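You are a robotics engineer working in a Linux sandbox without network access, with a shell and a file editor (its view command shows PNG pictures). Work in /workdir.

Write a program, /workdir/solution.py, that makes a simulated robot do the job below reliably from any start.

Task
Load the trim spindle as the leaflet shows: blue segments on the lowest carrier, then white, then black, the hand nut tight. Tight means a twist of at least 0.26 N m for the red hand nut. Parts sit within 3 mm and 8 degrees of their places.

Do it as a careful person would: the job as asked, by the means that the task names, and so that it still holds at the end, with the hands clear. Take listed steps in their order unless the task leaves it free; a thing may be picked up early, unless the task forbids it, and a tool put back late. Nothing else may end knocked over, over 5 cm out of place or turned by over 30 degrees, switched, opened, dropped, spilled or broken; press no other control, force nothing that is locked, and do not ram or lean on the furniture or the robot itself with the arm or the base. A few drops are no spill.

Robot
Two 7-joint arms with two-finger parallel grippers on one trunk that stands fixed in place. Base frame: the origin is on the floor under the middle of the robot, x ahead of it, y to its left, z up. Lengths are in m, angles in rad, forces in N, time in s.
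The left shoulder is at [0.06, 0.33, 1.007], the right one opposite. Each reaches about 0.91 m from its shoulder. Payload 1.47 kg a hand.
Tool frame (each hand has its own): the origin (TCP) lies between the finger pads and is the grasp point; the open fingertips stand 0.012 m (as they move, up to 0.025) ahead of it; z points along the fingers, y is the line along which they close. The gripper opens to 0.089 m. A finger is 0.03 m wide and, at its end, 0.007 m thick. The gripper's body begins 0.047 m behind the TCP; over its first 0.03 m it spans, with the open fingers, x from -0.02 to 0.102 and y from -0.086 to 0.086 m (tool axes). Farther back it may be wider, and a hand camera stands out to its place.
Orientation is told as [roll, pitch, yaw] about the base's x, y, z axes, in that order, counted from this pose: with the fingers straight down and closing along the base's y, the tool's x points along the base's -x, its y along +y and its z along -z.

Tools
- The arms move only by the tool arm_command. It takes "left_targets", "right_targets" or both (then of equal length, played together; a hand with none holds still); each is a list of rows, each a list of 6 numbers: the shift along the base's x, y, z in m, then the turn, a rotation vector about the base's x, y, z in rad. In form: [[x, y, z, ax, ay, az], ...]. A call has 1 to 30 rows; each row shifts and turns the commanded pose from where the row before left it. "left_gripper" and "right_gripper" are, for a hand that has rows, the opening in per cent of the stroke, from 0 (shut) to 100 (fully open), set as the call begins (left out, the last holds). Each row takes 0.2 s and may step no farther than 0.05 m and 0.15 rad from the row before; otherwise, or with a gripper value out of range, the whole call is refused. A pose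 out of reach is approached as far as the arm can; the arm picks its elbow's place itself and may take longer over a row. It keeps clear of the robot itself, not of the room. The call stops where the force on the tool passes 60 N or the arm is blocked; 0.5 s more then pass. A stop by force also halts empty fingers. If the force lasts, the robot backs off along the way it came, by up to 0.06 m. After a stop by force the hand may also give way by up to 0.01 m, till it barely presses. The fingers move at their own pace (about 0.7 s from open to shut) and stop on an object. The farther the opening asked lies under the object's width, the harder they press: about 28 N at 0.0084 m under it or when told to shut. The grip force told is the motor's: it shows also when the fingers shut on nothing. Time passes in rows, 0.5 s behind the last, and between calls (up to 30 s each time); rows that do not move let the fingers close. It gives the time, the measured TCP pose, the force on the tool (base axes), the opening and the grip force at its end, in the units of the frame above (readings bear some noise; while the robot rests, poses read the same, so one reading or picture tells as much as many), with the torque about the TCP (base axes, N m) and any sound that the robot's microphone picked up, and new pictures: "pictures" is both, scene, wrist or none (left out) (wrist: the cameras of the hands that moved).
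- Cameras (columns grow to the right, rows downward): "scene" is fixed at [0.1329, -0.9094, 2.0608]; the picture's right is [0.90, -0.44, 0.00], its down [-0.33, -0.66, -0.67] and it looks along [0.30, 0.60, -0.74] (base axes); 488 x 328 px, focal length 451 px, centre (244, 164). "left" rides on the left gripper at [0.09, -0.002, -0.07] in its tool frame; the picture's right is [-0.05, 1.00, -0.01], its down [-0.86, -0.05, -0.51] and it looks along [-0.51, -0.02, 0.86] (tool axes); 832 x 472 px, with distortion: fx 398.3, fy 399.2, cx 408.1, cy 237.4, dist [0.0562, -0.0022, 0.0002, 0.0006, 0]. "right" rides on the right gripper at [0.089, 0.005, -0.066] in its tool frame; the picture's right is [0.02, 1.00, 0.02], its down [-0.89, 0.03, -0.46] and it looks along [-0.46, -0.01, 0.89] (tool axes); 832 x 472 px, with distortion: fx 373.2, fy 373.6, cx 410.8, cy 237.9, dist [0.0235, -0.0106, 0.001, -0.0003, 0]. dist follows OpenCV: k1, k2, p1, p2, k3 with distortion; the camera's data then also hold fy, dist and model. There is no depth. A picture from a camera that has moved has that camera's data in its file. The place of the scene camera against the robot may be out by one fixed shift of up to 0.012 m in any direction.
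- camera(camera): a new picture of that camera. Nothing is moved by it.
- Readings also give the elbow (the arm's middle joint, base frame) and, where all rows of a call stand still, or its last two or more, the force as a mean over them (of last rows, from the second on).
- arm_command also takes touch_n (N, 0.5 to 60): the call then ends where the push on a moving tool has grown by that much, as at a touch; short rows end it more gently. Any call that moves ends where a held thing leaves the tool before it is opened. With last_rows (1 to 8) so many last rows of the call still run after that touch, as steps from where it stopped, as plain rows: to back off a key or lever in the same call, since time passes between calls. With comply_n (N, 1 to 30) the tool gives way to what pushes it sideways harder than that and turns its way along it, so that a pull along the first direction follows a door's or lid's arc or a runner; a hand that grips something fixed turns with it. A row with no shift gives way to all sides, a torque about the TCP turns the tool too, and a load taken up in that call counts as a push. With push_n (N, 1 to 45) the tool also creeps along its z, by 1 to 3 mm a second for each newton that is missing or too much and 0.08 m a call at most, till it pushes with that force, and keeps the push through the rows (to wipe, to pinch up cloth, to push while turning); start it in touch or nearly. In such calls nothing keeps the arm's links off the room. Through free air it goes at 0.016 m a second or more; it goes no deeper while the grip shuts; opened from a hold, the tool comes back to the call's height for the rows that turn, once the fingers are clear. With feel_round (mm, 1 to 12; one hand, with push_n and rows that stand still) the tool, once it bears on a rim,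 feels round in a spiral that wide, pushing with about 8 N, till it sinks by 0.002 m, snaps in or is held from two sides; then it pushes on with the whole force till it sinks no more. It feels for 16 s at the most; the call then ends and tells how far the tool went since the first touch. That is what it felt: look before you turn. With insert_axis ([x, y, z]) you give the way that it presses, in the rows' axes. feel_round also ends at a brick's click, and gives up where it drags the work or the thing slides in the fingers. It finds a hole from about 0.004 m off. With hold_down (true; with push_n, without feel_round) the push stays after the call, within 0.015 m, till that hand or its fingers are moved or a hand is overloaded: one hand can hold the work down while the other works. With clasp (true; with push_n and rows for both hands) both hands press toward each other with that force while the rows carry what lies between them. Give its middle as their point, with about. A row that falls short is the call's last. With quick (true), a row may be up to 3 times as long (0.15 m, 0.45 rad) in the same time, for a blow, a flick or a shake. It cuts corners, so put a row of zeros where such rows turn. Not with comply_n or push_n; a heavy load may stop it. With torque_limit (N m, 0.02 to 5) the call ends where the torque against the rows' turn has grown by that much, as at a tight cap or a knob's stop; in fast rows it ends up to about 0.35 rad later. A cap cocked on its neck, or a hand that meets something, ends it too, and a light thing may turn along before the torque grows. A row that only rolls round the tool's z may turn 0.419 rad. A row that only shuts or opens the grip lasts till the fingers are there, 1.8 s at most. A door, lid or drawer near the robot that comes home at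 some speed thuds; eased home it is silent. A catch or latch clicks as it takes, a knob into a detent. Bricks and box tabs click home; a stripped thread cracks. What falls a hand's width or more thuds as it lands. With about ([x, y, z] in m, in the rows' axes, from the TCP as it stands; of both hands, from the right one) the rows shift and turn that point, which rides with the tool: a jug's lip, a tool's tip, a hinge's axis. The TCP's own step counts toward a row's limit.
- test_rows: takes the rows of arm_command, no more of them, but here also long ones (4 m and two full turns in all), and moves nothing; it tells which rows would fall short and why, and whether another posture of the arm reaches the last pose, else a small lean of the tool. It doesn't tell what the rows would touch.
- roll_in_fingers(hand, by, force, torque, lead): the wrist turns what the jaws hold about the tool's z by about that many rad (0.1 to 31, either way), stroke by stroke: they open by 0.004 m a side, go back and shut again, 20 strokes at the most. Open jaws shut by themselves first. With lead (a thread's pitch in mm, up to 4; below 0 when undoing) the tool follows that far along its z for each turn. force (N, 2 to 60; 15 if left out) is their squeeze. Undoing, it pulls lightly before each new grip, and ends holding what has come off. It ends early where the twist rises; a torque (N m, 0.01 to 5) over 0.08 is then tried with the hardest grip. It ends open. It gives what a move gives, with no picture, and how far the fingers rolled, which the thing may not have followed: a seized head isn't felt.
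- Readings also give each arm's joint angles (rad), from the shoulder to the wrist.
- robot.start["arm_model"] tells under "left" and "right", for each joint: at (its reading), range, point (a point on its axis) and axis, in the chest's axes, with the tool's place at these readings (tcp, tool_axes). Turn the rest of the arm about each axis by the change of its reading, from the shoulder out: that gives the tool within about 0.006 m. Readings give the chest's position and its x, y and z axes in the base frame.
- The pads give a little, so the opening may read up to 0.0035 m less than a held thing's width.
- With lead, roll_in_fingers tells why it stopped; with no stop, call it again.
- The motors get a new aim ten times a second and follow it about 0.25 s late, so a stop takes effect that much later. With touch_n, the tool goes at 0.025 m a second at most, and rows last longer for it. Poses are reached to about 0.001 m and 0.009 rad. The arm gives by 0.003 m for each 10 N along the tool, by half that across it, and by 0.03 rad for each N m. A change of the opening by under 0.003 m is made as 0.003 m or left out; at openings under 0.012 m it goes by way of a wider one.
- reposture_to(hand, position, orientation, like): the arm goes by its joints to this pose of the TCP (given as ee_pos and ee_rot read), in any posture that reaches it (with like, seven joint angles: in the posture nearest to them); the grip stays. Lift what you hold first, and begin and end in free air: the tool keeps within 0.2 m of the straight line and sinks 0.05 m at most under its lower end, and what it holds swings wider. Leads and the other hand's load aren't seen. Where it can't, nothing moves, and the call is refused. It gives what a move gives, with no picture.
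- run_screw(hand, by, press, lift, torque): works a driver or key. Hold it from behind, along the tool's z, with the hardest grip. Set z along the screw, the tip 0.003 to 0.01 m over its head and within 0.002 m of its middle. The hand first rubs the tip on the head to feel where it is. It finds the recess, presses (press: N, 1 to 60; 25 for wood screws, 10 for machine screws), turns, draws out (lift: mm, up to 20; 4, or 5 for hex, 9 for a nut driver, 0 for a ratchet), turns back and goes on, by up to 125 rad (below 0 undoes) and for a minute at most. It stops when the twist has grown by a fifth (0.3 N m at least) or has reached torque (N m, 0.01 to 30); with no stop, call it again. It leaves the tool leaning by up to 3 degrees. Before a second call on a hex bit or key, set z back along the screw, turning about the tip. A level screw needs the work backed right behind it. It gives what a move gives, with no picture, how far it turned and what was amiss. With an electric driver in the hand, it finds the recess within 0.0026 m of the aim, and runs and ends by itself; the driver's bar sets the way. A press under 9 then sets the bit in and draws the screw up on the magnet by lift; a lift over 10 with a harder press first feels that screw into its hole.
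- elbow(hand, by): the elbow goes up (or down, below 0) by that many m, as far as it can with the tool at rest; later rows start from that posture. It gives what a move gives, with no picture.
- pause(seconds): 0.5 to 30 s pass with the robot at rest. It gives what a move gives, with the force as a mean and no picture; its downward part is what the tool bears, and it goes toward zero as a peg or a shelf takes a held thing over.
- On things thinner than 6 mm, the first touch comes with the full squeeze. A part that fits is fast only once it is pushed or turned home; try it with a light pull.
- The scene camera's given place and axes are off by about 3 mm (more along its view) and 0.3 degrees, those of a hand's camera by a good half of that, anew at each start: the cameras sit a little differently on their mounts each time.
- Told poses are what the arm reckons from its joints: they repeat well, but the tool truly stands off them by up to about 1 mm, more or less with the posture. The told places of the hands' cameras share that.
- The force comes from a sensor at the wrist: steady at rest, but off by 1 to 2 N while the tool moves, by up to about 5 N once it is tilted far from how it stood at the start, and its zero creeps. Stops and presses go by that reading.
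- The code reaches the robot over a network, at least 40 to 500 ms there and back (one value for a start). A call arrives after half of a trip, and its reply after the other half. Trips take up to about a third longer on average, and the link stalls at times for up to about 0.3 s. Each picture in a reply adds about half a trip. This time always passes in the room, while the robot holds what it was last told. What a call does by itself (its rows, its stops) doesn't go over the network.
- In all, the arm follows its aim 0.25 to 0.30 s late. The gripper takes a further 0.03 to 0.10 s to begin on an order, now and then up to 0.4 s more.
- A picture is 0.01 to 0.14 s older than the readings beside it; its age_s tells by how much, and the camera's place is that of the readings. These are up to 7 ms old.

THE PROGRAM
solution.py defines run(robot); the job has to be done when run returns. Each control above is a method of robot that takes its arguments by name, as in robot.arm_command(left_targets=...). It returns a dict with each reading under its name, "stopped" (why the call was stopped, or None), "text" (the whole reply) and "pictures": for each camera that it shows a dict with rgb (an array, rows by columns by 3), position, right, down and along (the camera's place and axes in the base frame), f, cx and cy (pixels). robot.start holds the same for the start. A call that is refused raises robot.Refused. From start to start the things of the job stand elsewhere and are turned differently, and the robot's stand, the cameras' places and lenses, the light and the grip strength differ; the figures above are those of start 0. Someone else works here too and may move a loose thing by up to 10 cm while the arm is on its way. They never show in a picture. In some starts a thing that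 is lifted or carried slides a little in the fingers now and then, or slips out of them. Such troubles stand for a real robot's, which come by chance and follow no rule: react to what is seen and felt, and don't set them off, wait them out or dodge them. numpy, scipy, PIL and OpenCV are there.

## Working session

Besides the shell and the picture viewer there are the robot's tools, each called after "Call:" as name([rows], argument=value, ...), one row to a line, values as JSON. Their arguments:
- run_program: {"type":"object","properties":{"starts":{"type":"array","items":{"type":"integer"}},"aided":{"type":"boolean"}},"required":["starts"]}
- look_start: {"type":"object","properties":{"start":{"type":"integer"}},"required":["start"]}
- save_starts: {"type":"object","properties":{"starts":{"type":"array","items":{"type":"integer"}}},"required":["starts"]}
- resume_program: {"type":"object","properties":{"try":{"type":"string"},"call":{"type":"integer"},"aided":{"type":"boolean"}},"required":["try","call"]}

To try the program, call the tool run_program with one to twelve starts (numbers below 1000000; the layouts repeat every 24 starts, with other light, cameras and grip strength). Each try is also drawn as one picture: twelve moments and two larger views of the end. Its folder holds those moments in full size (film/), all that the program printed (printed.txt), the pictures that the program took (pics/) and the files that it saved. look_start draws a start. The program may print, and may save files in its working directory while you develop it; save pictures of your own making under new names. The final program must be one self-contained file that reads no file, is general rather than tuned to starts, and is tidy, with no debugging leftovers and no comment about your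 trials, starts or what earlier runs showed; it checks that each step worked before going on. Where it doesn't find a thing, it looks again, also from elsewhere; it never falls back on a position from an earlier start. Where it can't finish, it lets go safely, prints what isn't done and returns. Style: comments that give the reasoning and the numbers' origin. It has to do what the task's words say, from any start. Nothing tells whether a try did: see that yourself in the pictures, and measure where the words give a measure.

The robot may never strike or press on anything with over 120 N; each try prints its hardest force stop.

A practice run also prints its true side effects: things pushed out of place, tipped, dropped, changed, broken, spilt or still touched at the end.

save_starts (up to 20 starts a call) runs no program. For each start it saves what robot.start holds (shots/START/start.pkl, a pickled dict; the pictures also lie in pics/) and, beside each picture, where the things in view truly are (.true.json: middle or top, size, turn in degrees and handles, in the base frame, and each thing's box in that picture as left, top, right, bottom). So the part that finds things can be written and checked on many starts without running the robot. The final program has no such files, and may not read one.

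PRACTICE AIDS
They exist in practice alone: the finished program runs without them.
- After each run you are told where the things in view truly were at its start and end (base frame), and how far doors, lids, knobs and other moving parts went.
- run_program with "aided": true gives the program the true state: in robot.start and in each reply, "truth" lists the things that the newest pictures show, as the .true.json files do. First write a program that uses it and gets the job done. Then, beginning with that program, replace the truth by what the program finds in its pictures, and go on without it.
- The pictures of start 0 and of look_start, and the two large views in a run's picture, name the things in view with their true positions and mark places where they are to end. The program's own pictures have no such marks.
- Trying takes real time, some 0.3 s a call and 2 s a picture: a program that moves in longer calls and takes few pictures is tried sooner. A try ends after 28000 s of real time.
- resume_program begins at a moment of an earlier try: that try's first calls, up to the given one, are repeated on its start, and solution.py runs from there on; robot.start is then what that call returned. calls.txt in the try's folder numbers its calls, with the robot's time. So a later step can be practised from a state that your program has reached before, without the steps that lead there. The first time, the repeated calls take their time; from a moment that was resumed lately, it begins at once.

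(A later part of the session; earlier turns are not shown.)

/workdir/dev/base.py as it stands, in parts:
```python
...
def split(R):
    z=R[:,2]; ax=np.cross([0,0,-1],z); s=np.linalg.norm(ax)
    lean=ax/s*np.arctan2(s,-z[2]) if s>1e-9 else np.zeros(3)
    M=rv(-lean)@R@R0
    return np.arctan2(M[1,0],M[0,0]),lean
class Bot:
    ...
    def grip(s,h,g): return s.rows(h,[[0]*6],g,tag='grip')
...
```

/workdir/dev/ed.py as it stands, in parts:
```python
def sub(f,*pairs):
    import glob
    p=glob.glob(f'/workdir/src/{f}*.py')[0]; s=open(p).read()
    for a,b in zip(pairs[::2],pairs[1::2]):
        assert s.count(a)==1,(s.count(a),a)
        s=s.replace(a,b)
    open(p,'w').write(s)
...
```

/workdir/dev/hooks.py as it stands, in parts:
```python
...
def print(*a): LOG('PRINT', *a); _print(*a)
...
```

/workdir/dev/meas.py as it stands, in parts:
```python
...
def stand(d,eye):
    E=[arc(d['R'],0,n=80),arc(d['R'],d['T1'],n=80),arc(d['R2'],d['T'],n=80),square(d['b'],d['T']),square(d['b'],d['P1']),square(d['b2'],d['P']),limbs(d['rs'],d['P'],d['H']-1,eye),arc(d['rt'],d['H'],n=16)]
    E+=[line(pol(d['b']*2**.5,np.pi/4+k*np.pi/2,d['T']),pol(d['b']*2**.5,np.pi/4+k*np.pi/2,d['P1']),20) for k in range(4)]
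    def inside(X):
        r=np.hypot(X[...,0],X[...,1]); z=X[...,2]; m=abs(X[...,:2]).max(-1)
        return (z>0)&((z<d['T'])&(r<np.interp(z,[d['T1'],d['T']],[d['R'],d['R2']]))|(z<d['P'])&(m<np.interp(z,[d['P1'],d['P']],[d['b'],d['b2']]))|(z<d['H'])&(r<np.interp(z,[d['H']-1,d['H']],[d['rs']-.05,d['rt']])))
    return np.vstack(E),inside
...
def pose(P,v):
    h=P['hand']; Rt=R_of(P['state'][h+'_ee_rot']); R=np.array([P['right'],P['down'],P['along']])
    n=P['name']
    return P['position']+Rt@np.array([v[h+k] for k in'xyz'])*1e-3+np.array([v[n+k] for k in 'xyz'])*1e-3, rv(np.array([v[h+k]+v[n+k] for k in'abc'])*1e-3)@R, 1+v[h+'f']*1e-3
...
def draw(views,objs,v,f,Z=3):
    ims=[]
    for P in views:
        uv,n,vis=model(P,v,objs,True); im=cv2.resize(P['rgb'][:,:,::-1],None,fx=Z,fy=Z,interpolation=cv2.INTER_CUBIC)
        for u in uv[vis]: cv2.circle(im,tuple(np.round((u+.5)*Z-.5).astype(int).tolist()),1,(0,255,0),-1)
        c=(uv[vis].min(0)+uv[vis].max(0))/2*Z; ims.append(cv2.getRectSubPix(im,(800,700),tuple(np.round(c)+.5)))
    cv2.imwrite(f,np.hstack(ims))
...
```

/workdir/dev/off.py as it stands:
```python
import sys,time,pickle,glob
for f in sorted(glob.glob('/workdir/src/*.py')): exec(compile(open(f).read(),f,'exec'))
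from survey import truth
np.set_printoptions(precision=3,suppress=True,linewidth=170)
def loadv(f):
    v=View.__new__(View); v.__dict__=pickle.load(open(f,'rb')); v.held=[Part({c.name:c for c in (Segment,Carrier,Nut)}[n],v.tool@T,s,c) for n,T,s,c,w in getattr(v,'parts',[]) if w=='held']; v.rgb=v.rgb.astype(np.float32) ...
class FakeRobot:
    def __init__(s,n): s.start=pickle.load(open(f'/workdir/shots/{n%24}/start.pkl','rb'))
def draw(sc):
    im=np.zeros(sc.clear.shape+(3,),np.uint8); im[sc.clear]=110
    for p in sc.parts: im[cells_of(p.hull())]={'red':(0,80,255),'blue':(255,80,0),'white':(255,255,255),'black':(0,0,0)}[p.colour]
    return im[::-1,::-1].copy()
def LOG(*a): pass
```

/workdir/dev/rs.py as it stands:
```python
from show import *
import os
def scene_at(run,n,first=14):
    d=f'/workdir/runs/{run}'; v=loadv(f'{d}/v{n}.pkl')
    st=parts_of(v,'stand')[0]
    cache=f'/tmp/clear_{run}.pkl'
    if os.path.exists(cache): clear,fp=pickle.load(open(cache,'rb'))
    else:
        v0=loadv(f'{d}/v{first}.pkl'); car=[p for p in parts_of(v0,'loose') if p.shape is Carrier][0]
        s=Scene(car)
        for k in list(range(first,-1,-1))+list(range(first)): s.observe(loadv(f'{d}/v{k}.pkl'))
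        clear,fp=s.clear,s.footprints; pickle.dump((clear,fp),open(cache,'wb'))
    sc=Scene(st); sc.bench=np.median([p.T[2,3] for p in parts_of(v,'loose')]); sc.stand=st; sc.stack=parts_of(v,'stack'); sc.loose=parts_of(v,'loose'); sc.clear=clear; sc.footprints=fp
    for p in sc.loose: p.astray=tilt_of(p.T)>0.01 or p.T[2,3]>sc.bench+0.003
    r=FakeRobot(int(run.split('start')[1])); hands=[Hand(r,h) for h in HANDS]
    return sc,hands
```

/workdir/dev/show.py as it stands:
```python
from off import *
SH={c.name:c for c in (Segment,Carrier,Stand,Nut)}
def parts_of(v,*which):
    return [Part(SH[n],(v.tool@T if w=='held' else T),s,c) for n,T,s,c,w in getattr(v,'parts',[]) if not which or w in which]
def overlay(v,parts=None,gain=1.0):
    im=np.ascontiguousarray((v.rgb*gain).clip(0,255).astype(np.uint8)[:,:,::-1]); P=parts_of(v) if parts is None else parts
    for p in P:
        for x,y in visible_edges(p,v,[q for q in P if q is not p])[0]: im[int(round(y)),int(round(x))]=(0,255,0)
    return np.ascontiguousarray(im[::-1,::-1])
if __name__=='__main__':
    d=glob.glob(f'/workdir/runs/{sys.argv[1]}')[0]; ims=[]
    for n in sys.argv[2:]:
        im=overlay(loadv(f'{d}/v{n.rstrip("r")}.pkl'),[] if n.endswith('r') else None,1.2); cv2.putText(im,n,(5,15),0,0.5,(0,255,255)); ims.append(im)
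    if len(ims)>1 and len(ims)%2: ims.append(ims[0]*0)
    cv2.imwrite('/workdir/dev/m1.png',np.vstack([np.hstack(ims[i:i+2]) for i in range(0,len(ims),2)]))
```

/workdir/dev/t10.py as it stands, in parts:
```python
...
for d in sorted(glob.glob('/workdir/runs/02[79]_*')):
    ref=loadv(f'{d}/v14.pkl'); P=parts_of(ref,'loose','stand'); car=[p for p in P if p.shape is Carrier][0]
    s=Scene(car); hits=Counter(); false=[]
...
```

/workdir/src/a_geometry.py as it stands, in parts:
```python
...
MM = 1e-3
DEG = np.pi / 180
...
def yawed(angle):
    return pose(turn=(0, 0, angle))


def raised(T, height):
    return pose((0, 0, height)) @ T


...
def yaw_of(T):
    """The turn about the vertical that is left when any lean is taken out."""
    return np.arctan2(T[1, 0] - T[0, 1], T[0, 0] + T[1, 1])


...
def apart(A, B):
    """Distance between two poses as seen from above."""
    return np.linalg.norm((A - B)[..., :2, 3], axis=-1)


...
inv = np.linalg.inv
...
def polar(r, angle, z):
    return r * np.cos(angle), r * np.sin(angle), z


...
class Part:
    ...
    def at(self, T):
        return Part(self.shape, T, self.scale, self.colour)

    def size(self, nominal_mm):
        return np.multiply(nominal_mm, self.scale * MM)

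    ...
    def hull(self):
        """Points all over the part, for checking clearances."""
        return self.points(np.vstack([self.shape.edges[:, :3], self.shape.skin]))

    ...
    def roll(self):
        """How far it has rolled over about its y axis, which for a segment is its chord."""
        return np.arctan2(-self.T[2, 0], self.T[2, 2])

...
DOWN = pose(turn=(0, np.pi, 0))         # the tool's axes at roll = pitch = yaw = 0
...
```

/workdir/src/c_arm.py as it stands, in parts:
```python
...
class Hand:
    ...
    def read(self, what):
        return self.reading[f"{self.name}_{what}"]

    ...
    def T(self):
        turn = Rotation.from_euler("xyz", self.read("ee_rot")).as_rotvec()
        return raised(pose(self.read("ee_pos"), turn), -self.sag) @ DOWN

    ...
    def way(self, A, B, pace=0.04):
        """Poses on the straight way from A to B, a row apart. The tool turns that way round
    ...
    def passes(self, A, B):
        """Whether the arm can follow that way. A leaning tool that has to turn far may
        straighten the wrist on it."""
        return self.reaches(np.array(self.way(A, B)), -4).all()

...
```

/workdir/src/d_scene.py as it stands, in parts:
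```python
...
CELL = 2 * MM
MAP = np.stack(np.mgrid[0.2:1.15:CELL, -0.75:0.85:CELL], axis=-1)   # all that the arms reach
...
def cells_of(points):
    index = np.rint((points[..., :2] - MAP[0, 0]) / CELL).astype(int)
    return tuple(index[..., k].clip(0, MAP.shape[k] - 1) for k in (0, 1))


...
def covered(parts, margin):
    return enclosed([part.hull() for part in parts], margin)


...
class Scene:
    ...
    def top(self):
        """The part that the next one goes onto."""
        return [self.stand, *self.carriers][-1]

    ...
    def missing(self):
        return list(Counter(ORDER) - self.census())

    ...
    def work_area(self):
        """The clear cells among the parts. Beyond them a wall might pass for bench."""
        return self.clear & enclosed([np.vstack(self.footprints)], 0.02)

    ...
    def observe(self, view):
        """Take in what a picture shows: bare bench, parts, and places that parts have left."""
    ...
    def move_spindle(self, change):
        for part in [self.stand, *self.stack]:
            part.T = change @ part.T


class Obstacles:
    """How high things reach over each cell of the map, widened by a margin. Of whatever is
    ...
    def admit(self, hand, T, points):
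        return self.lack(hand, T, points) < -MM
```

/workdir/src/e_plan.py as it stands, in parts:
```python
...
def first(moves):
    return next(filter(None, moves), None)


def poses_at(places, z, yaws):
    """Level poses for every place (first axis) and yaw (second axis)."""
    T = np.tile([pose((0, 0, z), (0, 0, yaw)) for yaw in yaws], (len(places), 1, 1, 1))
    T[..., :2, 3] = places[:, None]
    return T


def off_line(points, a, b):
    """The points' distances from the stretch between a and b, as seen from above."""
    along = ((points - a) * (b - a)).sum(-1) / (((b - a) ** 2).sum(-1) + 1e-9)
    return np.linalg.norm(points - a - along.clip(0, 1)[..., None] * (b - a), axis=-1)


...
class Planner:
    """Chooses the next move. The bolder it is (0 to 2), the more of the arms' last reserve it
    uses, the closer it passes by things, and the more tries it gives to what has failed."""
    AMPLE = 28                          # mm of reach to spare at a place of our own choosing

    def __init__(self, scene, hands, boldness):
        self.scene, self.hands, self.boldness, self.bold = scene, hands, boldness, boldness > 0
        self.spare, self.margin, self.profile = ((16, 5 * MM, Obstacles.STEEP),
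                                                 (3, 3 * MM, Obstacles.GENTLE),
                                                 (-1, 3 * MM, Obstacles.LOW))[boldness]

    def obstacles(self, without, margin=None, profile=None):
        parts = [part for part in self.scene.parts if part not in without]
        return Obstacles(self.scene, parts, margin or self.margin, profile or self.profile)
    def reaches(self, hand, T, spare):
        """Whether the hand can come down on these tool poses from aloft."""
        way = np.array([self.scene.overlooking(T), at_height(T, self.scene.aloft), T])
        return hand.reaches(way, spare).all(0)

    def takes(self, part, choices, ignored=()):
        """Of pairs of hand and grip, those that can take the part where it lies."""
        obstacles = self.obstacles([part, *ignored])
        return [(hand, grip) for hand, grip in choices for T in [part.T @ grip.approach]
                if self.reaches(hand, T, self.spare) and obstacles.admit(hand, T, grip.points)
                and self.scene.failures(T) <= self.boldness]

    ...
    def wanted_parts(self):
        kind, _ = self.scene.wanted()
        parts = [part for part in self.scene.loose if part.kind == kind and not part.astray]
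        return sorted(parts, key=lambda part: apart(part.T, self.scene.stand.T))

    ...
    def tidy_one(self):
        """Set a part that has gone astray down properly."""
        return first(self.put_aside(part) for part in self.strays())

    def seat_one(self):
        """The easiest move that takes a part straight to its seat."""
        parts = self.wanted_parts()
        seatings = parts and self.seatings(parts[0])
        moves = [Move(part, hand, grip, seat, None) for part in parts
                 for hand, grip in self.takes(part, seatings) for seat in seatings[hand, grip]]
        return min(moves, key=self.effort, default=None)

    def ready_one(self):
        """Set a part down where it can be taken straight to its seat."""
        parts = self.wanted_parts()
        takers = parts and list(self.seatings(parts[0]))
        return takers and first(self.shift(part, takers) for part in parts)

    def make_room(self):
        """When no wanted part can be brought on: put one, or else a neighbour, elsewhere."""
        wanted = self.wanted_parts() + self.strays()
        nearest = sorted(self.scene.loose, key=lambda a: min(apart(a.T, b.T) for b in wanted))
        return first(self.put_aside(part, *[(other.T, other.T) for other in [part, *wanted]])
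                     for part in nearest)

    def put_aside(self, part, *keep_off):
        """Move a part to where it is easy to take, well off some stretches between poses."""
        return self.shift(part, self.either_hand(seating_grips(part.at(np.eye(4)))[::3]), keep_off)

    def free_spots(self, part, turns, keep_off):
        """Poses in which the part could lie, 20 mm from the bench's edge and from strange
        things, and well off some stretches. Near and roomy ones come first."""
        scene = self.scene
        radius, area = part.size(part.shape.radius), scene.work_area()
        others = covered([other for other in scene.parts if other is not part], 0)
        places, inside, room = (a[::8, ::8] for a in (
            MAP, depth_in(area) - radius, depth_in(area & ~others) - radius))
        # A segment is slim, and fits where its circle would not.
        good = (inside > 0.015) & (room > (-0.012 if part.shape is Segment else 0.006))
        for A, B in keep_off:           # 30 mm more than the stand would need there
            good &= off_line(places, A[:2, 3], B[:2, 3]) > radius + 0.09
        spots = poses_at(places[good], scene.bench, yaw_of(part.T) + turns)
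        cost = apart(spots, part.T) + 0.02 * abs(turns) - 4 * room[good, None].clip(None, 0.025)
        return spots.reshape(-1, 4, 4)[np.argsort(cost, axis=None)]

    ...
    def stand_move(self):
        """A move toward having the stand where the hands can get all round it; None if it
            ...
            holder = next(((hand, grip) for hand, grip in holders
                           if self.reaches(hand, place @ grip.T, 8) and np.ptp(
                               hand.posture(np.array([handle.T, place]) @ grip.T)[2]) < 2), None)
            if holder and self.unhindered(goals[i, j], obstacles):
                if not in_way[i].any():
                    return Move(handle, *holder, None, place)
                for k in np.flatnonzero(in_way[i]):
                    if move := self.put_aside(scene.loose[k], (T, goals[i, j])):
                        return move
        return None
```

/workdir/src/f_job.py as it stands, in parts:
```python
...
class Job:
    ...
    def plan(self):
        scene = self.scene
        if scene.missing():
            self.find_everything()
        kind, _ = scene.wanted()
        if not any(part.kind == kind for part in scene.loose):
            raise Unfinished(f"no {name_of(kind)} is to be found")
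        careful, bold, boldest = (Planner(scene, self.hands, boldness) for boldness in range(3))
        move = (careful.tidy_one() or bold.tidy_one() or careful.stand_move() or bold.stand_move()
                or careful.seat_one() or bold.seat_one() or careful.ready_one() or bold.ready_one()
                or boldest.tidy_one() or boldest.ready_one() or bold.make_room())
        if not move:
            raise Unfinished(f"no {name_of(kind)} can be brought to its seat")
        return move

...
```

```bash
cd /workdir; cat src/d_scene.py
```

```text
# -------------------------------------------------------------- what stands on the bench

CELL = 2 * MM
MAP = np.stack(np.mgrid[0.2:1.15:CELL, -0.75:0.85:CELL], axis=-1)   # all that the arms reach
ORDER = [*(kind for tier in TIERS for kind in [(Carrier, "red")] + 4 * [(Segment, tier)]),
         (Nut, "red")]


def cells_of(points):
    index = np.rint((points[..., :2] - MAP[0, 0]) / CELL).astype(int)
    return tuple(index[..., k].clip(0, MAP.shape[k] - 1) for k in (0, 1))


def disc(radius):
    side = np.arange(-int(radius / CELL), int(radius / CELL) + 1) * CELL
    return (np.hypot(side, side[:, None]) <= radius + CELL / 4).astype(np.uint8)


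def depth_in(mask):
    """For each cell, how far it lies inside the mask."""
    return cv2.distanceTransform(mask.astype(np.uint8), cv2.DIST_L2, 5) * CELL


def enclosed(clouds, margin):
    """The cells that lie within a margin of any of these clouds' convex outlines."""
    mask = np.zeros(MAP.shape[:2], np.uint8)
    for points in clouds:
        corners = np.stack(cells_of(points)[::-1], axis=-1).astype(np.int32)
        cv2.fillConvexPoly(mask, cv2.convexHull(corners), 1)
    return cv2.dilate(mask, disc(margin)) > 0


def covered(parts, margin):
    return enclosed([part.hull() for part in parts], margin)


def hugs(find, stand):
    """Whether a find is only a stretch of the stand's foot, or of the shadow round it."""
    farthest = np.linalg.norm(local(stand.T, find.points(find.shape.skin))[:, :2], axis=1).max()
    return overlap(find, stand) or farthest < stand.size(Stand.radius + 12)


def is_seated(T, seat):
    """On a pocket's rim a segment would stand 3 mm high, or lean by 9 degrees."""
    return apart(T, seat) < 2.6 * MM and (T - seat)[2, 3] < 2 * MM and tilt_of(T) < 6 * DEG


class Scene:
    def __init__(self, carrier):
        self.bench, self.scale = carrier.T[2, 3], carrier.scale
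        self.stand = None
        self.stack = []                 # what sits on the stand, in the order it was put on
        self.loose = [carrier]
        # The cells of the map that are known to be bench, with nothing on it but parts.
        self.clear = np.zeros(MAP.shape[:2], bool)
        self.footprints = []            # points over which parts have stood
        self.mishaps = []               # tool poses that have been tried in vain

    @property
    def parts(self):
        return self.loose + self.stack + ([self.stand] if self.stand else [])

    @property
    def carriers(self):
        return [part for part in self.stack if part.shape is Carrier]

    @property
    def top(self):
        """The part that the next one goes onto."""
        return [self.stand, *self.carriers][-1]

    @property
    def top_tier(self):
        """The segments on the top carrier."""
        above = self.stack[self.stack.index(self.top) + 1:] if self.stack else []
        return [part for part in above if part.shape is Segment]

    @property
    def aloft(self):
        """The TCP's height at which the fingers pass 15 mm or more over the stud."""
        return self.bench + (Stand.height * self.scale + 40) * MM

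    def overlooking(self, T):
        """The pose aloft from which the camera sees what the tool is to grip at T."""
        return at_height(T @ pose((0, 0, -0.08)), self.aloft)

    @contextmanager
    def attempt(self, T):
        """A tool pose counts as tried in vain unless the block gets to its end."""
        self.mishaps.append(T)
        yield
        self.mishaps.pop()

    def failures(self, T):
        return sum((apart(T, tried) < 3 * MM) & (abs(T - tried) < 0.1).all((-1, -2))
                   for tried in self.mishaps)

    def set_bench(self, height):
        self.bench = height
        for part in self.parts:
            part.T = at_height(part.T, height)

    def rescale(self, views):
        """With the bench's height known, the carriers tell the set's scale."""
        scales = []
        for part in self.loose:
            showing = [view for view in views if view.sees(part.hull()).mean() > 0.9]
            if part.shape is Carrier and fit(part, showing, spread(xy=3, scale=0.01)) > SUPPORTED:
                scales.append(part.scale)
        self.scale = np.median(scales or [self.scale])
        for part in self.parts:
            part.scale = self.scale

    def census(self):
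        return Counter(part.kind for part in self.loose + self.stack)

    def missing(self):
        return list(Counter(ORDER) - self.census())

    def forget_sightings(self):
        for part in self.parts:
            part.seen_from = np.inf

    def complete(self):
        """Whether the stand has been seen since then, and no part is unaccounted for."""
        return self.stand.seen_from < np.inf and not self.missing()

    def wanted(self):
        """The kind of part that the leaflet asks for next, and the seats that are free for
        it, as poses relative to the top part."""
        tier, step = divmod(len(self.stack), 5)
        top = self.top
        if step:
            seats = [yawed(k * QUARTER) @ pose(top.size(Carrier.pocket)) for k in range(4)]
            return (Segment, TIERS[tier]), [seat for seat in seats if all(
                apart(top.T @ seat, part.T) > 0.02 for part in self.top_tier)]
        seat = pose(top.size((0, 0, Carrier.height if tier else Stand.foot)))
        if tier == len(TIERS):
            return (Nut, "red"), [seat]
        # A carrier has some slack on the post, so it is squared to the post itself.
        return (Carrier, "red"), [seat @ yawed(yaw_of(self.stand.T) - yaw_of(top.T))]

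    def work_area(self):
        """The clear cells among the parts. Beyond them a wall might pass for bench."""
        return self.clear & enclosed([np.vstack(self.footprints)], 0.02)

    def bare_in(self, view):
        if not self.clear.any():
            return bare_bench(view, self.loose[0].surround())
        known = (self.clear & ~covered(self.parts, 0.02))[::5, ::5]
        return bare_bench(view, np.insert(MAP[::5, ::5][known], 2, self.bench, axis=-1))

    def observe(self, view):
        """Take in what a picture shows: bare bench, parts, and places that parts have left."""
        bare = self.bare_in(view)
        pixels = view.project(np.insert(MAP, 2, self.bench, axis=-1))
        self.clear |= view.frames(pixels) & (view.sample(pixels, bare) > 0.5)
        if self.stack and view.sees(self.top.hull()).mean() > 0.7:
            if self.track_spindle(view, trust=False):
                self.stand.seen_from = 0
        finds = find_parts(view, bare, self.bench, self.scale)
        noted = [self.note(find, view) for find in finds]
        self.loose = [part for part in self.loose
                      if (part in noted or view.share(bare, part.points(part.shape.core)) < 0.6)
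                      and (part.astray or not self.stand or not hugs(part, self.stand))]
        for kind in (self.census() - Counter(ORDER)).elements():
            if kind[0] is Segment:      # of too many, the least likely is a chance edge
                self.loose.remove(min((part for part in self.loose if part.kind == kind),
                                      key=lambda part: part.support))
        self.footprints += [find.hull()[::8] for find in finds]
        # Edges, and the strips that parts hide, never show as bare.
        self.clear = cv2.morphologyEx((self.clear | covered(finds, 0.012)).astype(np.uint8),
                                      cv2.MORPH_CLOSE, disc(0.008)) > 0

    def note(self, find, view):
        """Enter a find, as the known part that lay there or as a new one."""
        find.seen_from = np.linalg.norm(find.middle() - view.camera[:3, 3])
        if find.shape is Stand:
            if self.stack:
                return None
            known = self.stand = self.stand or find
        elif self.stand and hugs(find, self.stand):
            return None
        elif any(part.astray and part.colour == find.colour and overlap(find, part)
                 for part in self.loose):
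            return None
        else:
            there = [part for part in self.loose if overlap(part, find) and not part.astray]
            known = next((part for part in there if part.shape is find.shape), find)
            if known is find and any(part.shape.radius > find.shape.radius for part in there):
                return None             # a stretch of a larger part's rim
            self.loose = [part for part in self.loose if part not in there] + [known]
        if find.seen_from < known.seen_from or apart(find.T, known.T) > 6 * MM:
            turn = wrap(yaw_of(find.T) - yaw_of(known.T), find.shape.period or 2 * np.pi)
            known.T = pose(find.T[:3, 3], (0, 0, yaw_of(known.T) + turn * (find.shape is not Nut)))
            known.colour, known.seen_from = find.colour, find.seen_from
        known.support = max(known.support, find.support)
        return known

    def find_fallen(self, part, views, low, high):
        """Look for a part that may lie on others, askew or overturned: on the spindle, and
        between two corners on the bench. Returns supports and finds, the best first."""
        looks = [(view, bare, np.log(np.median(view.rgb[bare > 0], axis=0) + 10))
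                 for view in views if (bare := self.bare_in(view)).any()]
        axis = self.stand.T[:2, 3]
        boxes = [((*low, self.bench + 0.007), (*high, self.bench + 0.036)),
                 ((*axis - 0.08, self.top.T[2, 3] + 0.012), (*axis + 0.08, self.bench + 0.155))]
        guesses = [guess for box in boxes for guess in fallen_guesses(part, views, *box)]
        # Most things end on the bench itself. No one place and roll may use up all the tries.
        guesses.sort(key=lambda guess: 0.1 * (guess[1].bottom() > self.bench + 3 * MM) - guess[0])
        tried, finds = [], []
        for _, trial in guesses:
            if sum(apart(T, trial.T) < 0.02 and np.allclose(T[2, :3], trial.T[2, :3])
                   for T in tried) >= 2:
                continue
            near = [other for other in self.parts if apart(other.T, trial.T) < 0.13]
            if showing := self.showing(trial, looks, near):
                tried.append(trial.T)
                for doubt in spread(xy=2, z=3, tilt=10, yaw=4), spread(xy=1, z=1, tilt=5, yaw=2):
                    support = fit(trial, showing, doubt, near)
                # One picture alone doesn't tell the height, and counts by half.
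                finds.append((support * min(len(self.showing(trial, looks, near)) / 2, 1), trial))
                if len(finds) == 40:
                    break
        return sorted(finds, key=lambda find: -find[0])

    def showing(self, trial, looks, near):
        """The pictures that show a guessed part. There are none if it can't be there: inside
        another thing, or where they show bare bench, another colour or a known part like it."""
        core = trial.points(trial.shape.core)
        if (self.clear[cells_of(core)].mean() < 0.8 or trial.bottom() < self.bench - 3 * MM
                or any(other.contains(core).mean() > 0.3 for other in near)):
            return []
        alike = [part for part in near if part.shape is trial.shape and part not in self.carriers]
        views, unexplained = [], []
        for view, bare, bench in looks:
            seen = core[view.sees(core, near)]
            if len(seen) > 0.6 * len(core):
                colour = colour_name(np.median(view.shades(seen), axis=0) - bench)
                glare = trial.shape is Segment and colour == "white"
                if view.share(bare, seen) > 0.3 or colour != trial.colour and not glare:
                    return []
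                views.append(view)
                unexplained.append(view.sees(2 * seen - view.camera[:3, 3], alike).mean())
        return views if views and np.mean(unexplained) > 0.4 else []

    def note_fallen(self, part):
        """Enter a fallen part: as seated if it has dropped into its seat, else as loose."""
        kind, seats = self.wanted()
        for seat in seats * (kind == part.kind):
            seated = self.top.T @ seat
            turn = wrap(yaw_of(inv(seated) @ part.T), part.shape.period or DEG)
            if is_seated(part.T, seated) and abs(turn) < 7 * DEG:
                return self.stack.append(part.at(seated))
        if tilt_of(part.T) < 8 * DEG and part.T[2, 3] < self.bench + 3 * MM:
            part.T = at_height(levelled(part.T), self.bench)
        else:
            part.astray = True
        self.loose.append(part)

    def fit_top(self, view, T, doubt):
        """Fit the top part from a guessed pose. Returns the support and the pose."""
        seen = self.top.at(T)
        others = [part.at(T @ inv(self.top.T) @ part.T) for part in [self.stand, *self.stack]
                  if part is not self.top]
        return fit(seen, [view], doubt, others), seen.T

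    def find_top(self, view):
        """The top part's pose, wherever it is in a picture, or None. A carrier that lies on
        the bench looks a little smaller than one on the stand."""
        top = self.top
        for T in outline_matches(view, top.shape, top.T[2, 3], top.scale)[:6]:
            seen = top.at(T)
            if (looks_like(seen, view) == top.colour and fit_upright(seen, [view]) > CONFIRMED
                    and abs(self.fit_top(view, seen.T, spread(xy=6, z=10))[1] - T)[2, 3] < 7 * MM):
                turn = wrap(yaw_of(seen.T) - yaw_of(top.T), QUARTER)
                return pose(seen.T[:3, 3], (0, 0, yaw_of(top.T) + turn))
        return None

    def track_spindle(self, view, trust=True):
        """Find the top part in a picture, and move the whole spindle along with it. From a
        picture not to be trusted for fine work, only a gross move is taken. Returns
        whether the spindle was found."""
        top, keen, has_yaw = self.top, view.keener(), self.top.shape is Carrier
        # The arm's reckoning is out by up to 1 mm, with the posture, in height too.
        support, T = self.fit_top(keen, top.T, spread(xy=3, z=trust, yaw=2 * has_yaw))
        if has_yaw:                     # its round edges fit however it has been turned
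            doubt, turns = spread(xy=2, yaw=3), np.array([0, 8, -8, 19, -19, 32, -32, 45]) * DEG
            supports, poses = zip(*(self.fit_top(keen, T @ yawed(turn), doubt) for turn in turns))
            support, T = self.fit_top(keen, poses[np.argmax(supports - 0.05 * abs(turns))], doubt)
        LOG("track", support, inv(top.T) @ T) if trust else 0
        if support < CONFIRMED - 0.08 * bool(view.held):    # a held part hides the best edges
            T = self.find_top(view)
        if T is not None and (trust or apart(T, top.T) > 6 * MM):
            self.move_spindle(T @ inv(top.T))
        return T is not None

    def move_spindle(self, change):
        for part in [self.stand, *self.stack]:
            part.T = change @ part.T


class Obstacles:
    """How high things reach over each cell of the map, widened by a margin. Of whatever is
    neither bench nor part only the outline is known, so it is taken to rise from there with
    a step and a slope: steeply like a bottle, or gently like the leaflet, which leans back
    at 50 degrees. The low step falls short by less than the stretch that a hand feels its
    way down to a part."""
    STEEP, GENTLE, LOW = (0.03, 6.0), (0.03, 1.3), (0.015, 1.3)

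    def __init__(self, scene, parts, margin, profile):
        step, slope = profile
        before_bench = ~np.maximum.accumulate(scene.clear) & (MAP[..., 0] < 0.6)
        depth = depth_in(~scene.clear & ~(before_bench & scene.clear.any(0)))
        heights = (depth > 0) * np.minimum(step + slope * depth, 0.3)
        for part in parts:
            hull = part.hull()
            np.maximum.at(heights, cells_of(hull), hull[:, 2] - scene.bench)
        self.top = scene.bench + cv2.dilate(heights, disc(margin))

    def lack(self, hand, T, points):
        """By how much the tool has to rise for the arm and these points of its frame to pass
        over everything. The fingers' shape is known best; what is behind them gets 5 mm more."""
        points = apply(T, points) - np.outer(points[:, 2] < -0.02, (0, 0, 5 * MM))
        points = np.vstack([points, hand.forearm_points(T)])
        return (self.top[cells_of(points)] - points[:, 2]).max()

    def admit(self, hand, T, points):
        return self.lack(hand, T, points) < -MM
```

```bash
cd /workdir/dev; cat > t21.py <<'E'
from rs import *
run=sys.argv[1]
for n in map(int,sys.argv[2:]):
    S,hands=scene_at(run,n)
    print(n,'stand',np.round(S.stand.T[:2,3],3),round(yaw_of(S.stand.T)/DEG),[ (p.shape.name[:3],np.round(p.T[:2,3],3).tolist()) for p in S.loose if p.shape is Carrier])
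    careful,bold=Planner(S,hands,0),Planner(S,hands,1)
    for tag,f in (('T',careful.tidy_one),('S',careful.stand_move),('S!',bold.stand_move),('seat',careful.seat_one),('seat!',bold.seat_one),('ready',careful.ready_one),('ready!',bold.ready_one)):
        m=f(); print('  ',tag,m and (m.part,np.round(m.part.T[:2,3],3),m.hand.name,None if m.place is None else np.round(m.place[:2,3],3)))
E
OMP_NUM_THREADS=1 python t21.py 033_start53 16 19 31
```

```text
16 stand [ 0.685 -0.062] -6 [('car', [0.822, 0.281]), ('car', [0.634, 0.114]), ('car', [0.782, 0.118])]
   T None
   S (<off.Part object at 0x7f1799d5be00>, array([ 0.685, -0.062]), 'right', array([ 0.6  , -0.118]))
   S! (<off.Part object at 0x7f1799d5be00>, array([ 0.685, -0.062]), 'right', array([ 0.6  , -0.118]))
   seat None
   seat! None
   ready None
   ready! None
19 stand [ 0.6   -0.118] -17 [('car', [0.822, 0.281]), ('car', [0.78, 0.118]), ('car', [0.632, 0.114])]
   T None
   S None
   S! None
   seat None
   seat! None
   ready None
   ready! None
31 stand [ 0.6   -0.119] -17 [('car', [0.822, 0.283]), ('car', [0.639, 0.206]), ('car', [0.68, 0.067])]
   T None
   S None
   S! None
   seat None
   seat! None
   ready None
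   ready! None
```

```bash
cd /workdir/dev; grep -n "def draw" -A25 show.py rs.py off.py | head -60; ls ../runs/033_start53 | head -20; ls ../runs/033_start53/film
```

```text
off.py:9:def draw(sc):
off.py-10-    im=np.zeros(sc.clear.shape+(3,),np.uint8); im[sc.clear]=110
off.py-11-    for p in sc.parts: im[cells_of(p.hull())]={'red':(0,80,255),'blue':(255,80,0),'white':(255,255,255),'black':(0,0,0)}[p.colour]
off.py-12-    return im[::-1,::-1].copy()
off.py-13-def LOG(*a): pass
calls.txt
calls_log.txt
film
film.png
log.txt
pics
printed.txt
solution.py
v0.pkl
v1.pkl
v10.pkl
v11.pkl
v12.pkl
v13.pkl
v14.pkl
v15.pkl
v16.pkl
v17.pkl
v18.pkl
v19.pkl
00_0s.png
01_35s.png
02_64s.png
03_97s.png
04_120s.png
05_159s.png
06_200s.png
07_255s.png
08_323s.png
09_431s.png
10_537s.png
11_639s.png
```

```bash
cd /workdir/dev; cat > t22.py <<'E'
from rs import *
run=sys.argv[1]; n=int(sys.argv[2])
S,hands=scene_at(run,n)
im=draw(S)
wa=S.work_area()[::-1,::-1]
im[wa & (im.sum(-1)==330)]=(140,160,140)
P=Planner(S,hands,0)
for h,c in zip(hands,((0,255,0),(255,0,255))):
    T=poses_at(MAP[::2,::2].reshape(-1,2),S.bench+0.014,np.arange(0,360,30)*DEG)@DOWN
    for spare in (28,3):
        ok=P.reaches(h,T,spare).any(1).reshape(MAP[::2,::2].shape[:2]).astype(np.uint8)
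        ok=cv2.resize(ok,MAP.shape[1::-1],interpolation=cv2.INTER_NEAREST)[::-1,::-1].copy()
        cs,_=cv2.findContours(ok,cv2.RETR_LIST,cv2.CHAIN_APPROX_NONE); cv2.drawContours(im,cs,-1,c,1)
cv2.imwrite('m1.png',im)
E
OMP_NUM_THREADS=1 python t22.py 033_start53 19
```

```text
(no output)
```

View /workdir/dev/m1.png

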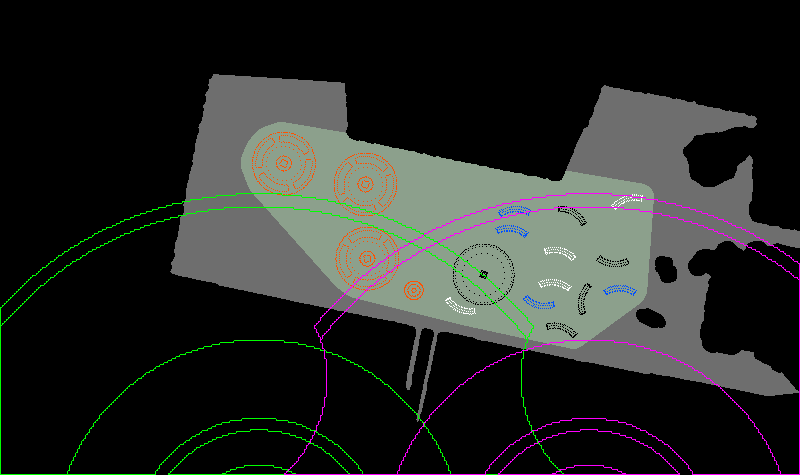

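View /workdir/runs/033_start53/film/06_200s.png

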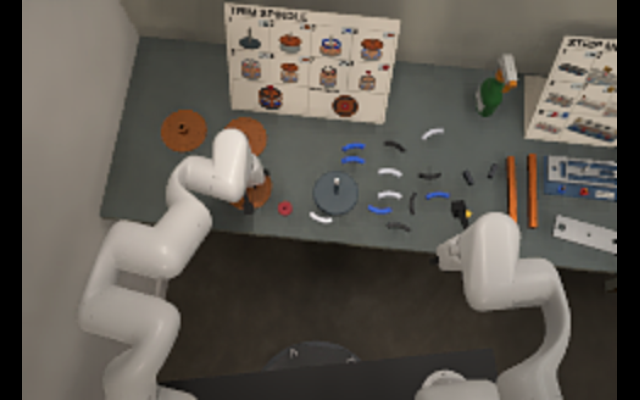

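```bash
cd /workdir/dev; cat ed.py; cat off.py | head -40; ls -d ../runs/*/v14.pkl | sed 's/..\/runs\///; s/\/v14.pkl//' | tr '\n' ' '; ls ../shots | tr '\n' ' '; sed -n 1,30p ../src/a_geometry.py
```

```text
def sub(f,*pairs):
    import glob
    p=glob.glob(f'/workdir/src/{f}*.py')[0]; s=open(p).read()
    for a,b in zip(pairs[::2],pairs[1::2]):
        assert s.count(a)==1,(s.count(a),a)
        s=s.replace(a,b)
    open(p,'w').write(s)
def between(f,a,b,new):
    import glob
    p=glob.glob(f'/workdir/src/{f}*.py')[0]; s=open(p).read()
    assert s.count(a)==1,(s.count(a),a)
    i=s.index(a); j=s.index(b,i) if b else len(s)
    open(p,'w').write(s[:i]+new+s[j:])
import sys,time,pickle,glob
for f in sorted(glob.glob('/workdir/src/*.py')): exec(compile(open(f).read(),f,'exec'))
from survey import truth
np.set_printoptions(precision=3,suppress=True,linewidth=170)
def loadv(f):
    v=View.__new__(View); v.__dict__=pickle.load(open(f,'rb')); v.held=[Part({c.name:c for c in (Segment,Carrier,Nut)}[n],v.tool@T,s,c) for n,T,s,c,w in getattr(v,'parts',[]) if w=='held']; v.rgb=v.rgb.astype(np.float32); v.grain=np.median(np.linalg.norm(np.diff(v.rgb[::4],axis=1),axis=2)); return v
class FakeRobot:
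    def __init__(s,n): s.start=pickle.load(open(f'/workdir/shots/{n%24}/start.pkl','rb'))
def draw(sc):
    im=np.zeros(sc.clear.shape+(3,),np.uint8); im[sc.clear]=110
    for p in sc.parts: im[cells_of(p.hull())]={'red':(0,80,255),'blue':(255,80,0),'white':(255,255,255),'black':(0,0,0)}[p.colour]
    return im[::-1,::-1].copy()
def LOG(*a): pass
012_start1 012_start3 014_start1 014_start3 018_start1 018_start10 018_start2 018_start6 018_start8 018_start9 020_start11 020_start12 020_start14 020_start15 020_start16 020_start17 021_start13 021_start18 021_start19 021_start23 022_start3 022_start4 022_start5 022_start7 023_start0 023_start11 023_start3 023_start7 025_start11 025_start12 025_start13 025_start21 025_start22 025_start7 027_start13 027_start21 027_start22 027_start7 029_start24 029_start25 029_start26 029_start27 029_start28 029_start29 029_start30 029_start32 030_start25 030_start33 030_start34 030_start35 030_start36 030_start38 030_start39 031_start40 031_start42 031_start43 031_start44 031_start47 032_start31 032_start37 032_start45 032_start46 032_start48 032_start49 032_start50 033_start31 033_start37 033_start41 033_start50 033_start51 033_start52 033_start53 033_start54 0 1 10 11 12 13 14 15 16 17 18 19 2 20 21 22 23 24 25 26 27 28 29 3 30 31 4 5 6 7 8 9 """Load the trim spindle in the leaflet's order: carrier, four blue segments, carrier,
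four white, carrier, four black, then the hand nut, tight.

Everything is found with the hand cameras, by fitting the parts' edges to the pictures.
A part is looked at again just before it is gripped, and once more in the fingers
together with its place. Touch and a picture tell whether it went home. What lies where
no hand can take it straight to its place is first set down somewhere handier.

Poses are 4 x 4 matrices in the base frame, lengths are in m and angles in rad.
"""
import copy
from collections import Counter, namedtuple
from contextlib import contextmanager, suppress
from functools import lru_cache
from itertools import product

import cv2
import numpy as np
from scipy import ndimage, optimize
from scipy.spatial.transform import Rotation

MM = 1e-3
DEG = np.pi / 180
QUARTER = np.pi / 2
HANDS = ("left", "right")
TIERS = ("blue", "white", "black")      # from the lowest carrier up


# ------------------------------------------------------------------------------- poses
```

```bash
cd /workdir/dev; cat > e1.py <<'E'
from ed import *
sub('e',
'''    """Chooses the next move. The bolder it is (0 to 2), the more of the arms' last reserve it
    uses, the closer it passes by things, and the more tries it gives to what has failed."""''',
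'''    """Works out moves. The bolder it is (0 to 2), the more of the arms' last reserve it uses,
    the closer it passes by things, and the more tries it gives to what has failed."""''',
'''        self.spare, self.margin, self.profile = ((16, 5 * MM, Obstacles.STEEP),
                                                 (3, 3 * MM, Obstacles.GENTLE),
                                                 (-1, 3 * MM, Obstacles.LOW))[boldness]
''',
'''        self.spare, self.margin, self.profile = ((3, 3 * MM, Obstacles.GENTLE) if self.bold
                                                 else (16, 5 * MM, Obstacles.STEEP))
''',
'''        obstacles = self.obstacles([part, *ignored])
        return [(hand, grip) for hand, grip in choices for T in [part.T @ grip.approach]
                if self.reaches(hand, T, self.spare) and obstacles.admit(hand, T, grip.points)
''',
'''        spare, profile = (-1, Obstacles.LOW) if self.boldness > 1 else (self.spare, None)
        obstacles = self.obstacles([part, *ignored], profile=profile)
        return [(hand, grip) for hand, grip in choices for T in [part.T @ grip.approach]
                if self.reaches(hand, T, spare) and obstacles.admit(hand, T, grip.points)
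''',
'''    def make_room(self):
''',
'''    def clear_place(self):
        """Put aside what lies where a wanted part would have to be set down."""
        cleared = copy.copy(self.scene)
        cleared.loose = self.wanted_parts()
        move = Planner(cleared, self.hands, self.boldness).ready_one()
        gaps = {part: apart(part.T, move.place) - part.size(part.shape.radius)
                for part in self.scene.loose if move and part not in cleared.loose}
        return first(self.put_aside(part, (move.place, move.place))
                     for part in sorted(gaps, key=gaps.get) if gaps[part] < self.WELL_OFF)

    def make_room(self):
''',
'''    AMPLE = 28                          # mm of reach to spare at a place of our own choosing
''',
'''    AMPLE = 28                          # mm of reach to spare at a place of our own choosing
    WELL_OFF = 0.09                     # room round a place: 30 mm more than the stand needs
''',
'''        for A, B in keep_off:           # 30 mm more than the stand would need there
            good &= off_line(places, A[:2, 3], B[:2, 3]) > radius + 0.09
''',
'''        for A, B in keep_off:
            good &= off_line(places, A[:2, 3], B[:2, 3]) > radius + self.WELL_OFF
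''',
'''                        return move
        return None
''',
'''                        return move
        return None


def next_move(scene, hands):
    """The most urgent move there is, made as carefully as it can be."""
    careful, bold, boldest = (Planner(scene, hands, boldness) for boldness in range(3))
    return first(way() for way in (
        careful.tidy_one, bold.tidy_one, careful.stand_move, bold.stand_move,
        careful.seat_one, bold.seat_one, careful.ready_one, bold.ready_one,
        boldest.tidy_one, bold.clear_place, boldest.ready_one, bold.make_room))
''')
sub('f',
'''        careful, bold, boldest = (Planner(scene, self.hands, boldness) for boldness in range(3))
        move = (careful.tidy_one() or bold.tidy_one() or careful.stand_move() or bold.stand_move()
                or careful.seat_one() or bold.seat_one() or careful.ready_one() or bold.ready_one()
                or boldest.tidy_one() or boldest.ready_one() or bold.make_room())
''','''        move = next_move(scene, self.hands)
''')
E
python e1.py
cat > t20.py <<'E'
# offline planner simulation: t20.py [-s seed] RUN...
from rs import *
import off
TAGS={'tidy_one':'T','stand_move':'S','seat_one':'','ready_one':'','clear_place':'CLR','make_room':'ROOM'}
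last=[None]
for k in TAGS:
    def wrapit(k,f):
        def g(self):
            m=f(self)
            if m: last[0]=TAGS[k]+'!'*self.boldness
            return m
        return g
    setattr(Planner,k,wrapit(k,getattr(Planner,k)))
def mover(S,part,rng):
    others=covered([o for o in S.parts if o is not part and not (part is S.stand and o in S.stack)],0.004)
    for _ in range(40):
        T=pose((*polar(rng.uniform(.03,.10),rng.uniform(0,7),0)[:2],0))@part.T@yawed(rng.uniform(-.5,.5))
        c=cells_of(part.at(T).hull())
        if S.clear[c].all() and not others[c].any():
            if part is S.stand: S.move_spindle(T@inv(part.T))
            else: part.T=T
            S.footprints.append(part.hull()[::8]); return True
def simulate(S,hands,name,rng=None):
    out=[]; t0=time.time(); idle=0
    for h in hands: h.parked=True
    events=set(rng.integers(0,25,2)) if rng else ()
    for it in range(90):
        if len(S.stack)==16: break
        m=next_move(S,hands); tag=last[0]
        if not m or idle>20:
            out.append('STUCK' if not m else 'LOOP'); pickle.dump((S.bench,S.scale,S.clear,S.footprints,[(p.shape.name,p.T,p.colour,'stand' if p is S.stand else 'stack' if p in S.stack else 'loose') for p in S.parts]),open(f'/tmp/stuck_{name}.pkl','wb')); break
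        for h in hands: h.parked=h is not m.hand
        if it in events and mover(S,S.stand if rng.random()<.3 or m.part not in S.loose else m.part,rng): out.append('(mv)'); continue
        nm=(m.part.colour[:3] if m.part.shape is Segment else m.part.shape.name[:3]); idle+=1
        if m.part not in S.loose: out.append(f'{tag}SLIDE'); S.move_spindle(m.place@inv(m.part.T))
        elif m.seat is None: out.append(f'{tag}>{nm}'); m.part.T=m.place
        else:
            ok=m.hand.passes(raised(m.part.T@m.grip.T,.04),raised(S.top.T@m.seat@m.grip.T,.04)); idle=0
            out.append(f'{tag}{nm.upper()[0]}'+('' if ok else '??')); S.loose.remove(m.part); m.part.T=S.top.T@m.seat; S.stack.append(m.part)
    print(name,len(out),round(time.time()-t0),' '.join(out),flush=True)
if __name__=='__main__':
    args=sys.argv[1:]; seed=None
    if args[0]=='-s': seed=int(args[1]); args=args[2:]
    for run in args:
        try: sc,hands=scene_at(run,14)
        except Exception as e: print(run,'ERR',e); continue
        if sc.missing(): print(run,'missing'); continue
        rng=None
        if seed is not None:
            rng=np.random.default_rng([seed,int(run.split('start')[1])]); d=rng.integers(-5,6,2)
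            sc.clear=np.roll(sc.clear,d,(0,1)); sh=np.array([*d*CELL,rng.uniform(-.008,.008)]); sc.footprints=[f+sh for f in sc.footprints]; sc.bench+=sh[2]
            for p in sc.parts: p.T=pose(sh)@p.T
        simulate(sc,hands,f'{run}_{seed}',rng)
E
OMP_NUM_THREADS=1 python t20.py 033_start53 029_start29 022_start5
```

```text
033_start53_None 28 9 S>bla SSLIDE CLR!>nut >car C !B >blu B >blu B >blu B >car C W !W !W >whi W >car C B B B >bla B >nut N
029_start29 ERR [Errno 2] No such file or directory: '/workdir/runs/029_start29/v13.pkl'
022_start5 ERR [Errno 2] No such file or directory: '/workdir/runs/022_start5/v13.pkl'
```

```bash
cd /workdir/dev; python - <<'E'
s=open('rs.py').read()
s=s.replace("for k in list(range(first,-1,-1))+list(range(first)): s.observe(loadv(f'{d}/v{k}.pkl'))","for k in list(range(first,-1,-1))+list(range(first)):\n            if os.path.exists(f'{d}/v{k}.pkl'): s.observe(loadv(f'{d}/v{k}.pkl'))")
open('rs.py','w').write(s)
E
for d in ../runs/*/v14.pkl; do r=$(basename $(dirname $d)); n=0; for k in $(seq 0 14); do [ -f ../runs/$r/v$k.pkl ] && n=$((n+1)); done; s=${r#*start}; echo -n "$r:$((s%24)):$n "; done
```

```text
012_start1:1:15 012_start3:3:15 014_start1:1:15 014_start3:3:15 018_start1:1:15 018_start10:10:15 018_start2:2:15 018_start6:6:15 018_start8:8:15 018_start9:9:15 020_start11:11:5 020_start12:12:5 020_start14:14:5 020_start15:15:5 020_start16:16:5 020_start17:17:5 021_start13:13:6 021_start18:18:5 021_start19:19:5 021_start23:23:5 022_start3:3:7 022_start4:4:6 022_start5:5:6 022_start7:7:4 023_start0:0:5 023_start11:11:5 023_start3:3:7 023_start7:7:4 025_start11:11:5 025_start12:12:5 025_start13:13:6 025_start21:21:5 025_start22:22:5 025_start7:7:4 027_start13:13:6 027_start21:21:5 027_start22:22:5 027_start7:7:4 029_start24:0:5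 029_start25:1:5 029_start26:2:5 029_start27:3:5 029_start28:4:6 029_start29:5:6 029_start30:6:6 029_start32:8:4 030_start25:1:5 030_start33:9:4 030_start34:10:7 030_start35:11:5 030_start36:12:5 030_start38:14:4 030_start39:15:5 031_start40:16:5 031_start42:18:5 031_start43:19:5 031_start44:20:5 031_start47:23:6 032_start31:7:4 032_start37:13:6 032_start45:21:4 032_start46:22:5 032_start48:0:5 032_start49:1:5 032_start50:2:5 033_start31:7:15 033_start37:13:15 033_start41:17:15 033_start50:2:15 033_start51:3:15 033_start52:4:15 033_start53:5:15 033_start54:6:15 
```

```bash
cd /workdir/dev; ls ../runs/029_start29/*.pkl ../runs/031_start44/*.pkl | tr '\n' ' '; ls /tmp/clear_* | tr '\n' ' '; df -h /workdir | tail -1; du -sh ../runs; ls ../runs | head -40 | tr '\n' ' '
```

```text
../runs/029_start29/v0.pkl ../runs/029_start29/v1.pkl ../runs/029_start29/v14.pkl ../runs/029_start29/v15.pkl ../runs/029_start29/v16.pkl ../runs/029_start29/v17.pkl ../runs/029_start29/v18.pkl ../runs/029_start29/v19.pkl ../runs/029_start29/v2.pkl ../runs/029_start29/v20.pkl ../runs/029_start29/v21.pkl ../runs/029_start29/v22.pkl ../runs/029_start29/v23.pkl ../runs/029_start29/v24.pkl ../runs/029_start29/v25.pkl ../runs/029_start29/v26.pkl ../runs/029_start29/v27.pkl ../runs/029_start29/v28.pkl ../runs/029_start29/v29.pkl ../runs/029_start29/v3.pkl ../runs/029_start29/v30.pkl ../runs/029_start29/v31.pkl ../runs/029_start29/v32.pkl ../runs/029_start29/v33.pkl ../runs/029_start29/v34.pkl ../runs/029_start29/v35.pkl ../runs/029_start29/v36.pkl ../runs/029_start29/v37.pkl ../runs/029_start29/v38.pkl ../runs/029_start29/v39.pkl ../runs/029_start29/v4.pkl ../runs/029_start29/v40.pkl ../runs/029_start29/v41.pkl ../runs/029_start29/v42.pkl ../runs/029_start29/v43.pkl ../runs/029_start29/v44.pkl ../runs/029_start29/v45.pkl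 ../runs/029_start29/v46.pkl ../runs/029_start29/v47.pkl ../runs/029_start29/v48.pkl ../runs/029_start29/v49.pkl ../runs/029_start29/v50.pkl ../runs/029_start29/v51.pkl ../runs/029_start29/v52.pkl ../runs/029_start29/v53.pkl ../runs/029_start29/v54.pkl ../runs/029_start29/v55.pkl ../runs/029_start29/v56.pkl ../runs/029_start29/v57.pkl ../runs/029_start29/v58.pkl ../runs/029_start29/v59.pkl ../runs/029_start29/v60.pkl ../runs/029_start29/v61.pkl ../runs/029_start29/v62.pkl ../runs/029_start29/v63.pkl ../runs/029_start29/v64.pkl ../runs/029_start29/v95.pkl ../runs/031_start44/v0.pkl ../runs/031_start44/v1.pkl ../runs/031_start44/v14.pkl ../runs/031_start44/v15.pkl ../runs/031_start44/v16.pkl ../runs/031_start44/v17.pkl ../runs/031_start44/v18.pkl ../runs/031_start44/v19.pkl ../runs/031_start44/v2.pkl ../runs/031_start44/v20.pkl ../runs/031_start44/v21.pkl ../runs/031_start44/v22.pkl ../runs/031_start44/v23.pkl ../runs/031_start44/v24.pkl ../runs/031_start44/v25.pkl ../runs/031_start44/v26.pkl ../runs/031_start44/v27.pkl ../runs/031_start44/v28.pkl ../runs/031_start44/v29.pkl ../runs/031_start44/v3.pkl ../runs/031_start44/v30.pkl ../runs/031_start44/v31.pkl ../runs/031_start44/v32.pkl ../runs/031_start44/v33.pkl ../runs/031_start44/v34.pkl ../runs/031_start44/v35.pkl ../runs/031_start44/v36.pkl ../runs/031_start44/v37.pkl ../runs/031_start44/v38.pkl ../runs/031_start44/v39.pkl ../runs/031_start44/v40.pkl ../runs/031_start44/v41.pkl ../runs/031_start44/v42.pkl ../runs/031_start44/v43.pkl ../runs/031_start44/v44.pkl ../runs/031_start44/v45.pkl ../runs/031_start44/v46.pkl ../runs/031_start44/v47.pkl ../runs/031_start44/v48.pkl ../runs/031_start44/v49.pkl ../runs/031_start44/v50.pkl ../runs/031_start44/v93.pkl /tmp/clear_021_start13.pkl /tmp/clear_021_start23.pkl /tmp/clear_022_start3.pkl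 /tmp/clear_022_start4.pkl /tmp/clear_022_start7.pkl /tmp/clear_023_start0.pkl /tmp/clear_023_start11.pkl /tmp/clear_023_start7.pkl /tmp/clear_025_start21.pkl /tmp/clear_025_start7.pkl /tmp/clear_030_start40.pkl /tmp/clear_031_start44.pkl /tmp/clear_032_start31.pkl /tmp/clear_032_start37.pkl /tmp/clear_032_start45.pkl /tmp/clear_032_start46.pkl /tmp/clear_033_start53.pkl /dev/vda        252G   17G   65G  21% /
16G	../runs
002_start1 004_start0 005_start0 006_start0 008_start21 008_start4 009_start13 009_start20 009_start22 009_start3 009_start5 009_start7 010_start0 011_start0 012_start1 012_start3 013_start3 014_start1 014_start3 015_start3 016_start3 017_start3 018_start1 018_start10 018_start2 018_start6 018_start8 018_start9 019_start3 020_start11 020_start12 020_start14 020_start15 020_start16 020_start17 021_start13 021_start18 021_start19 021_start23 022_start3 
```

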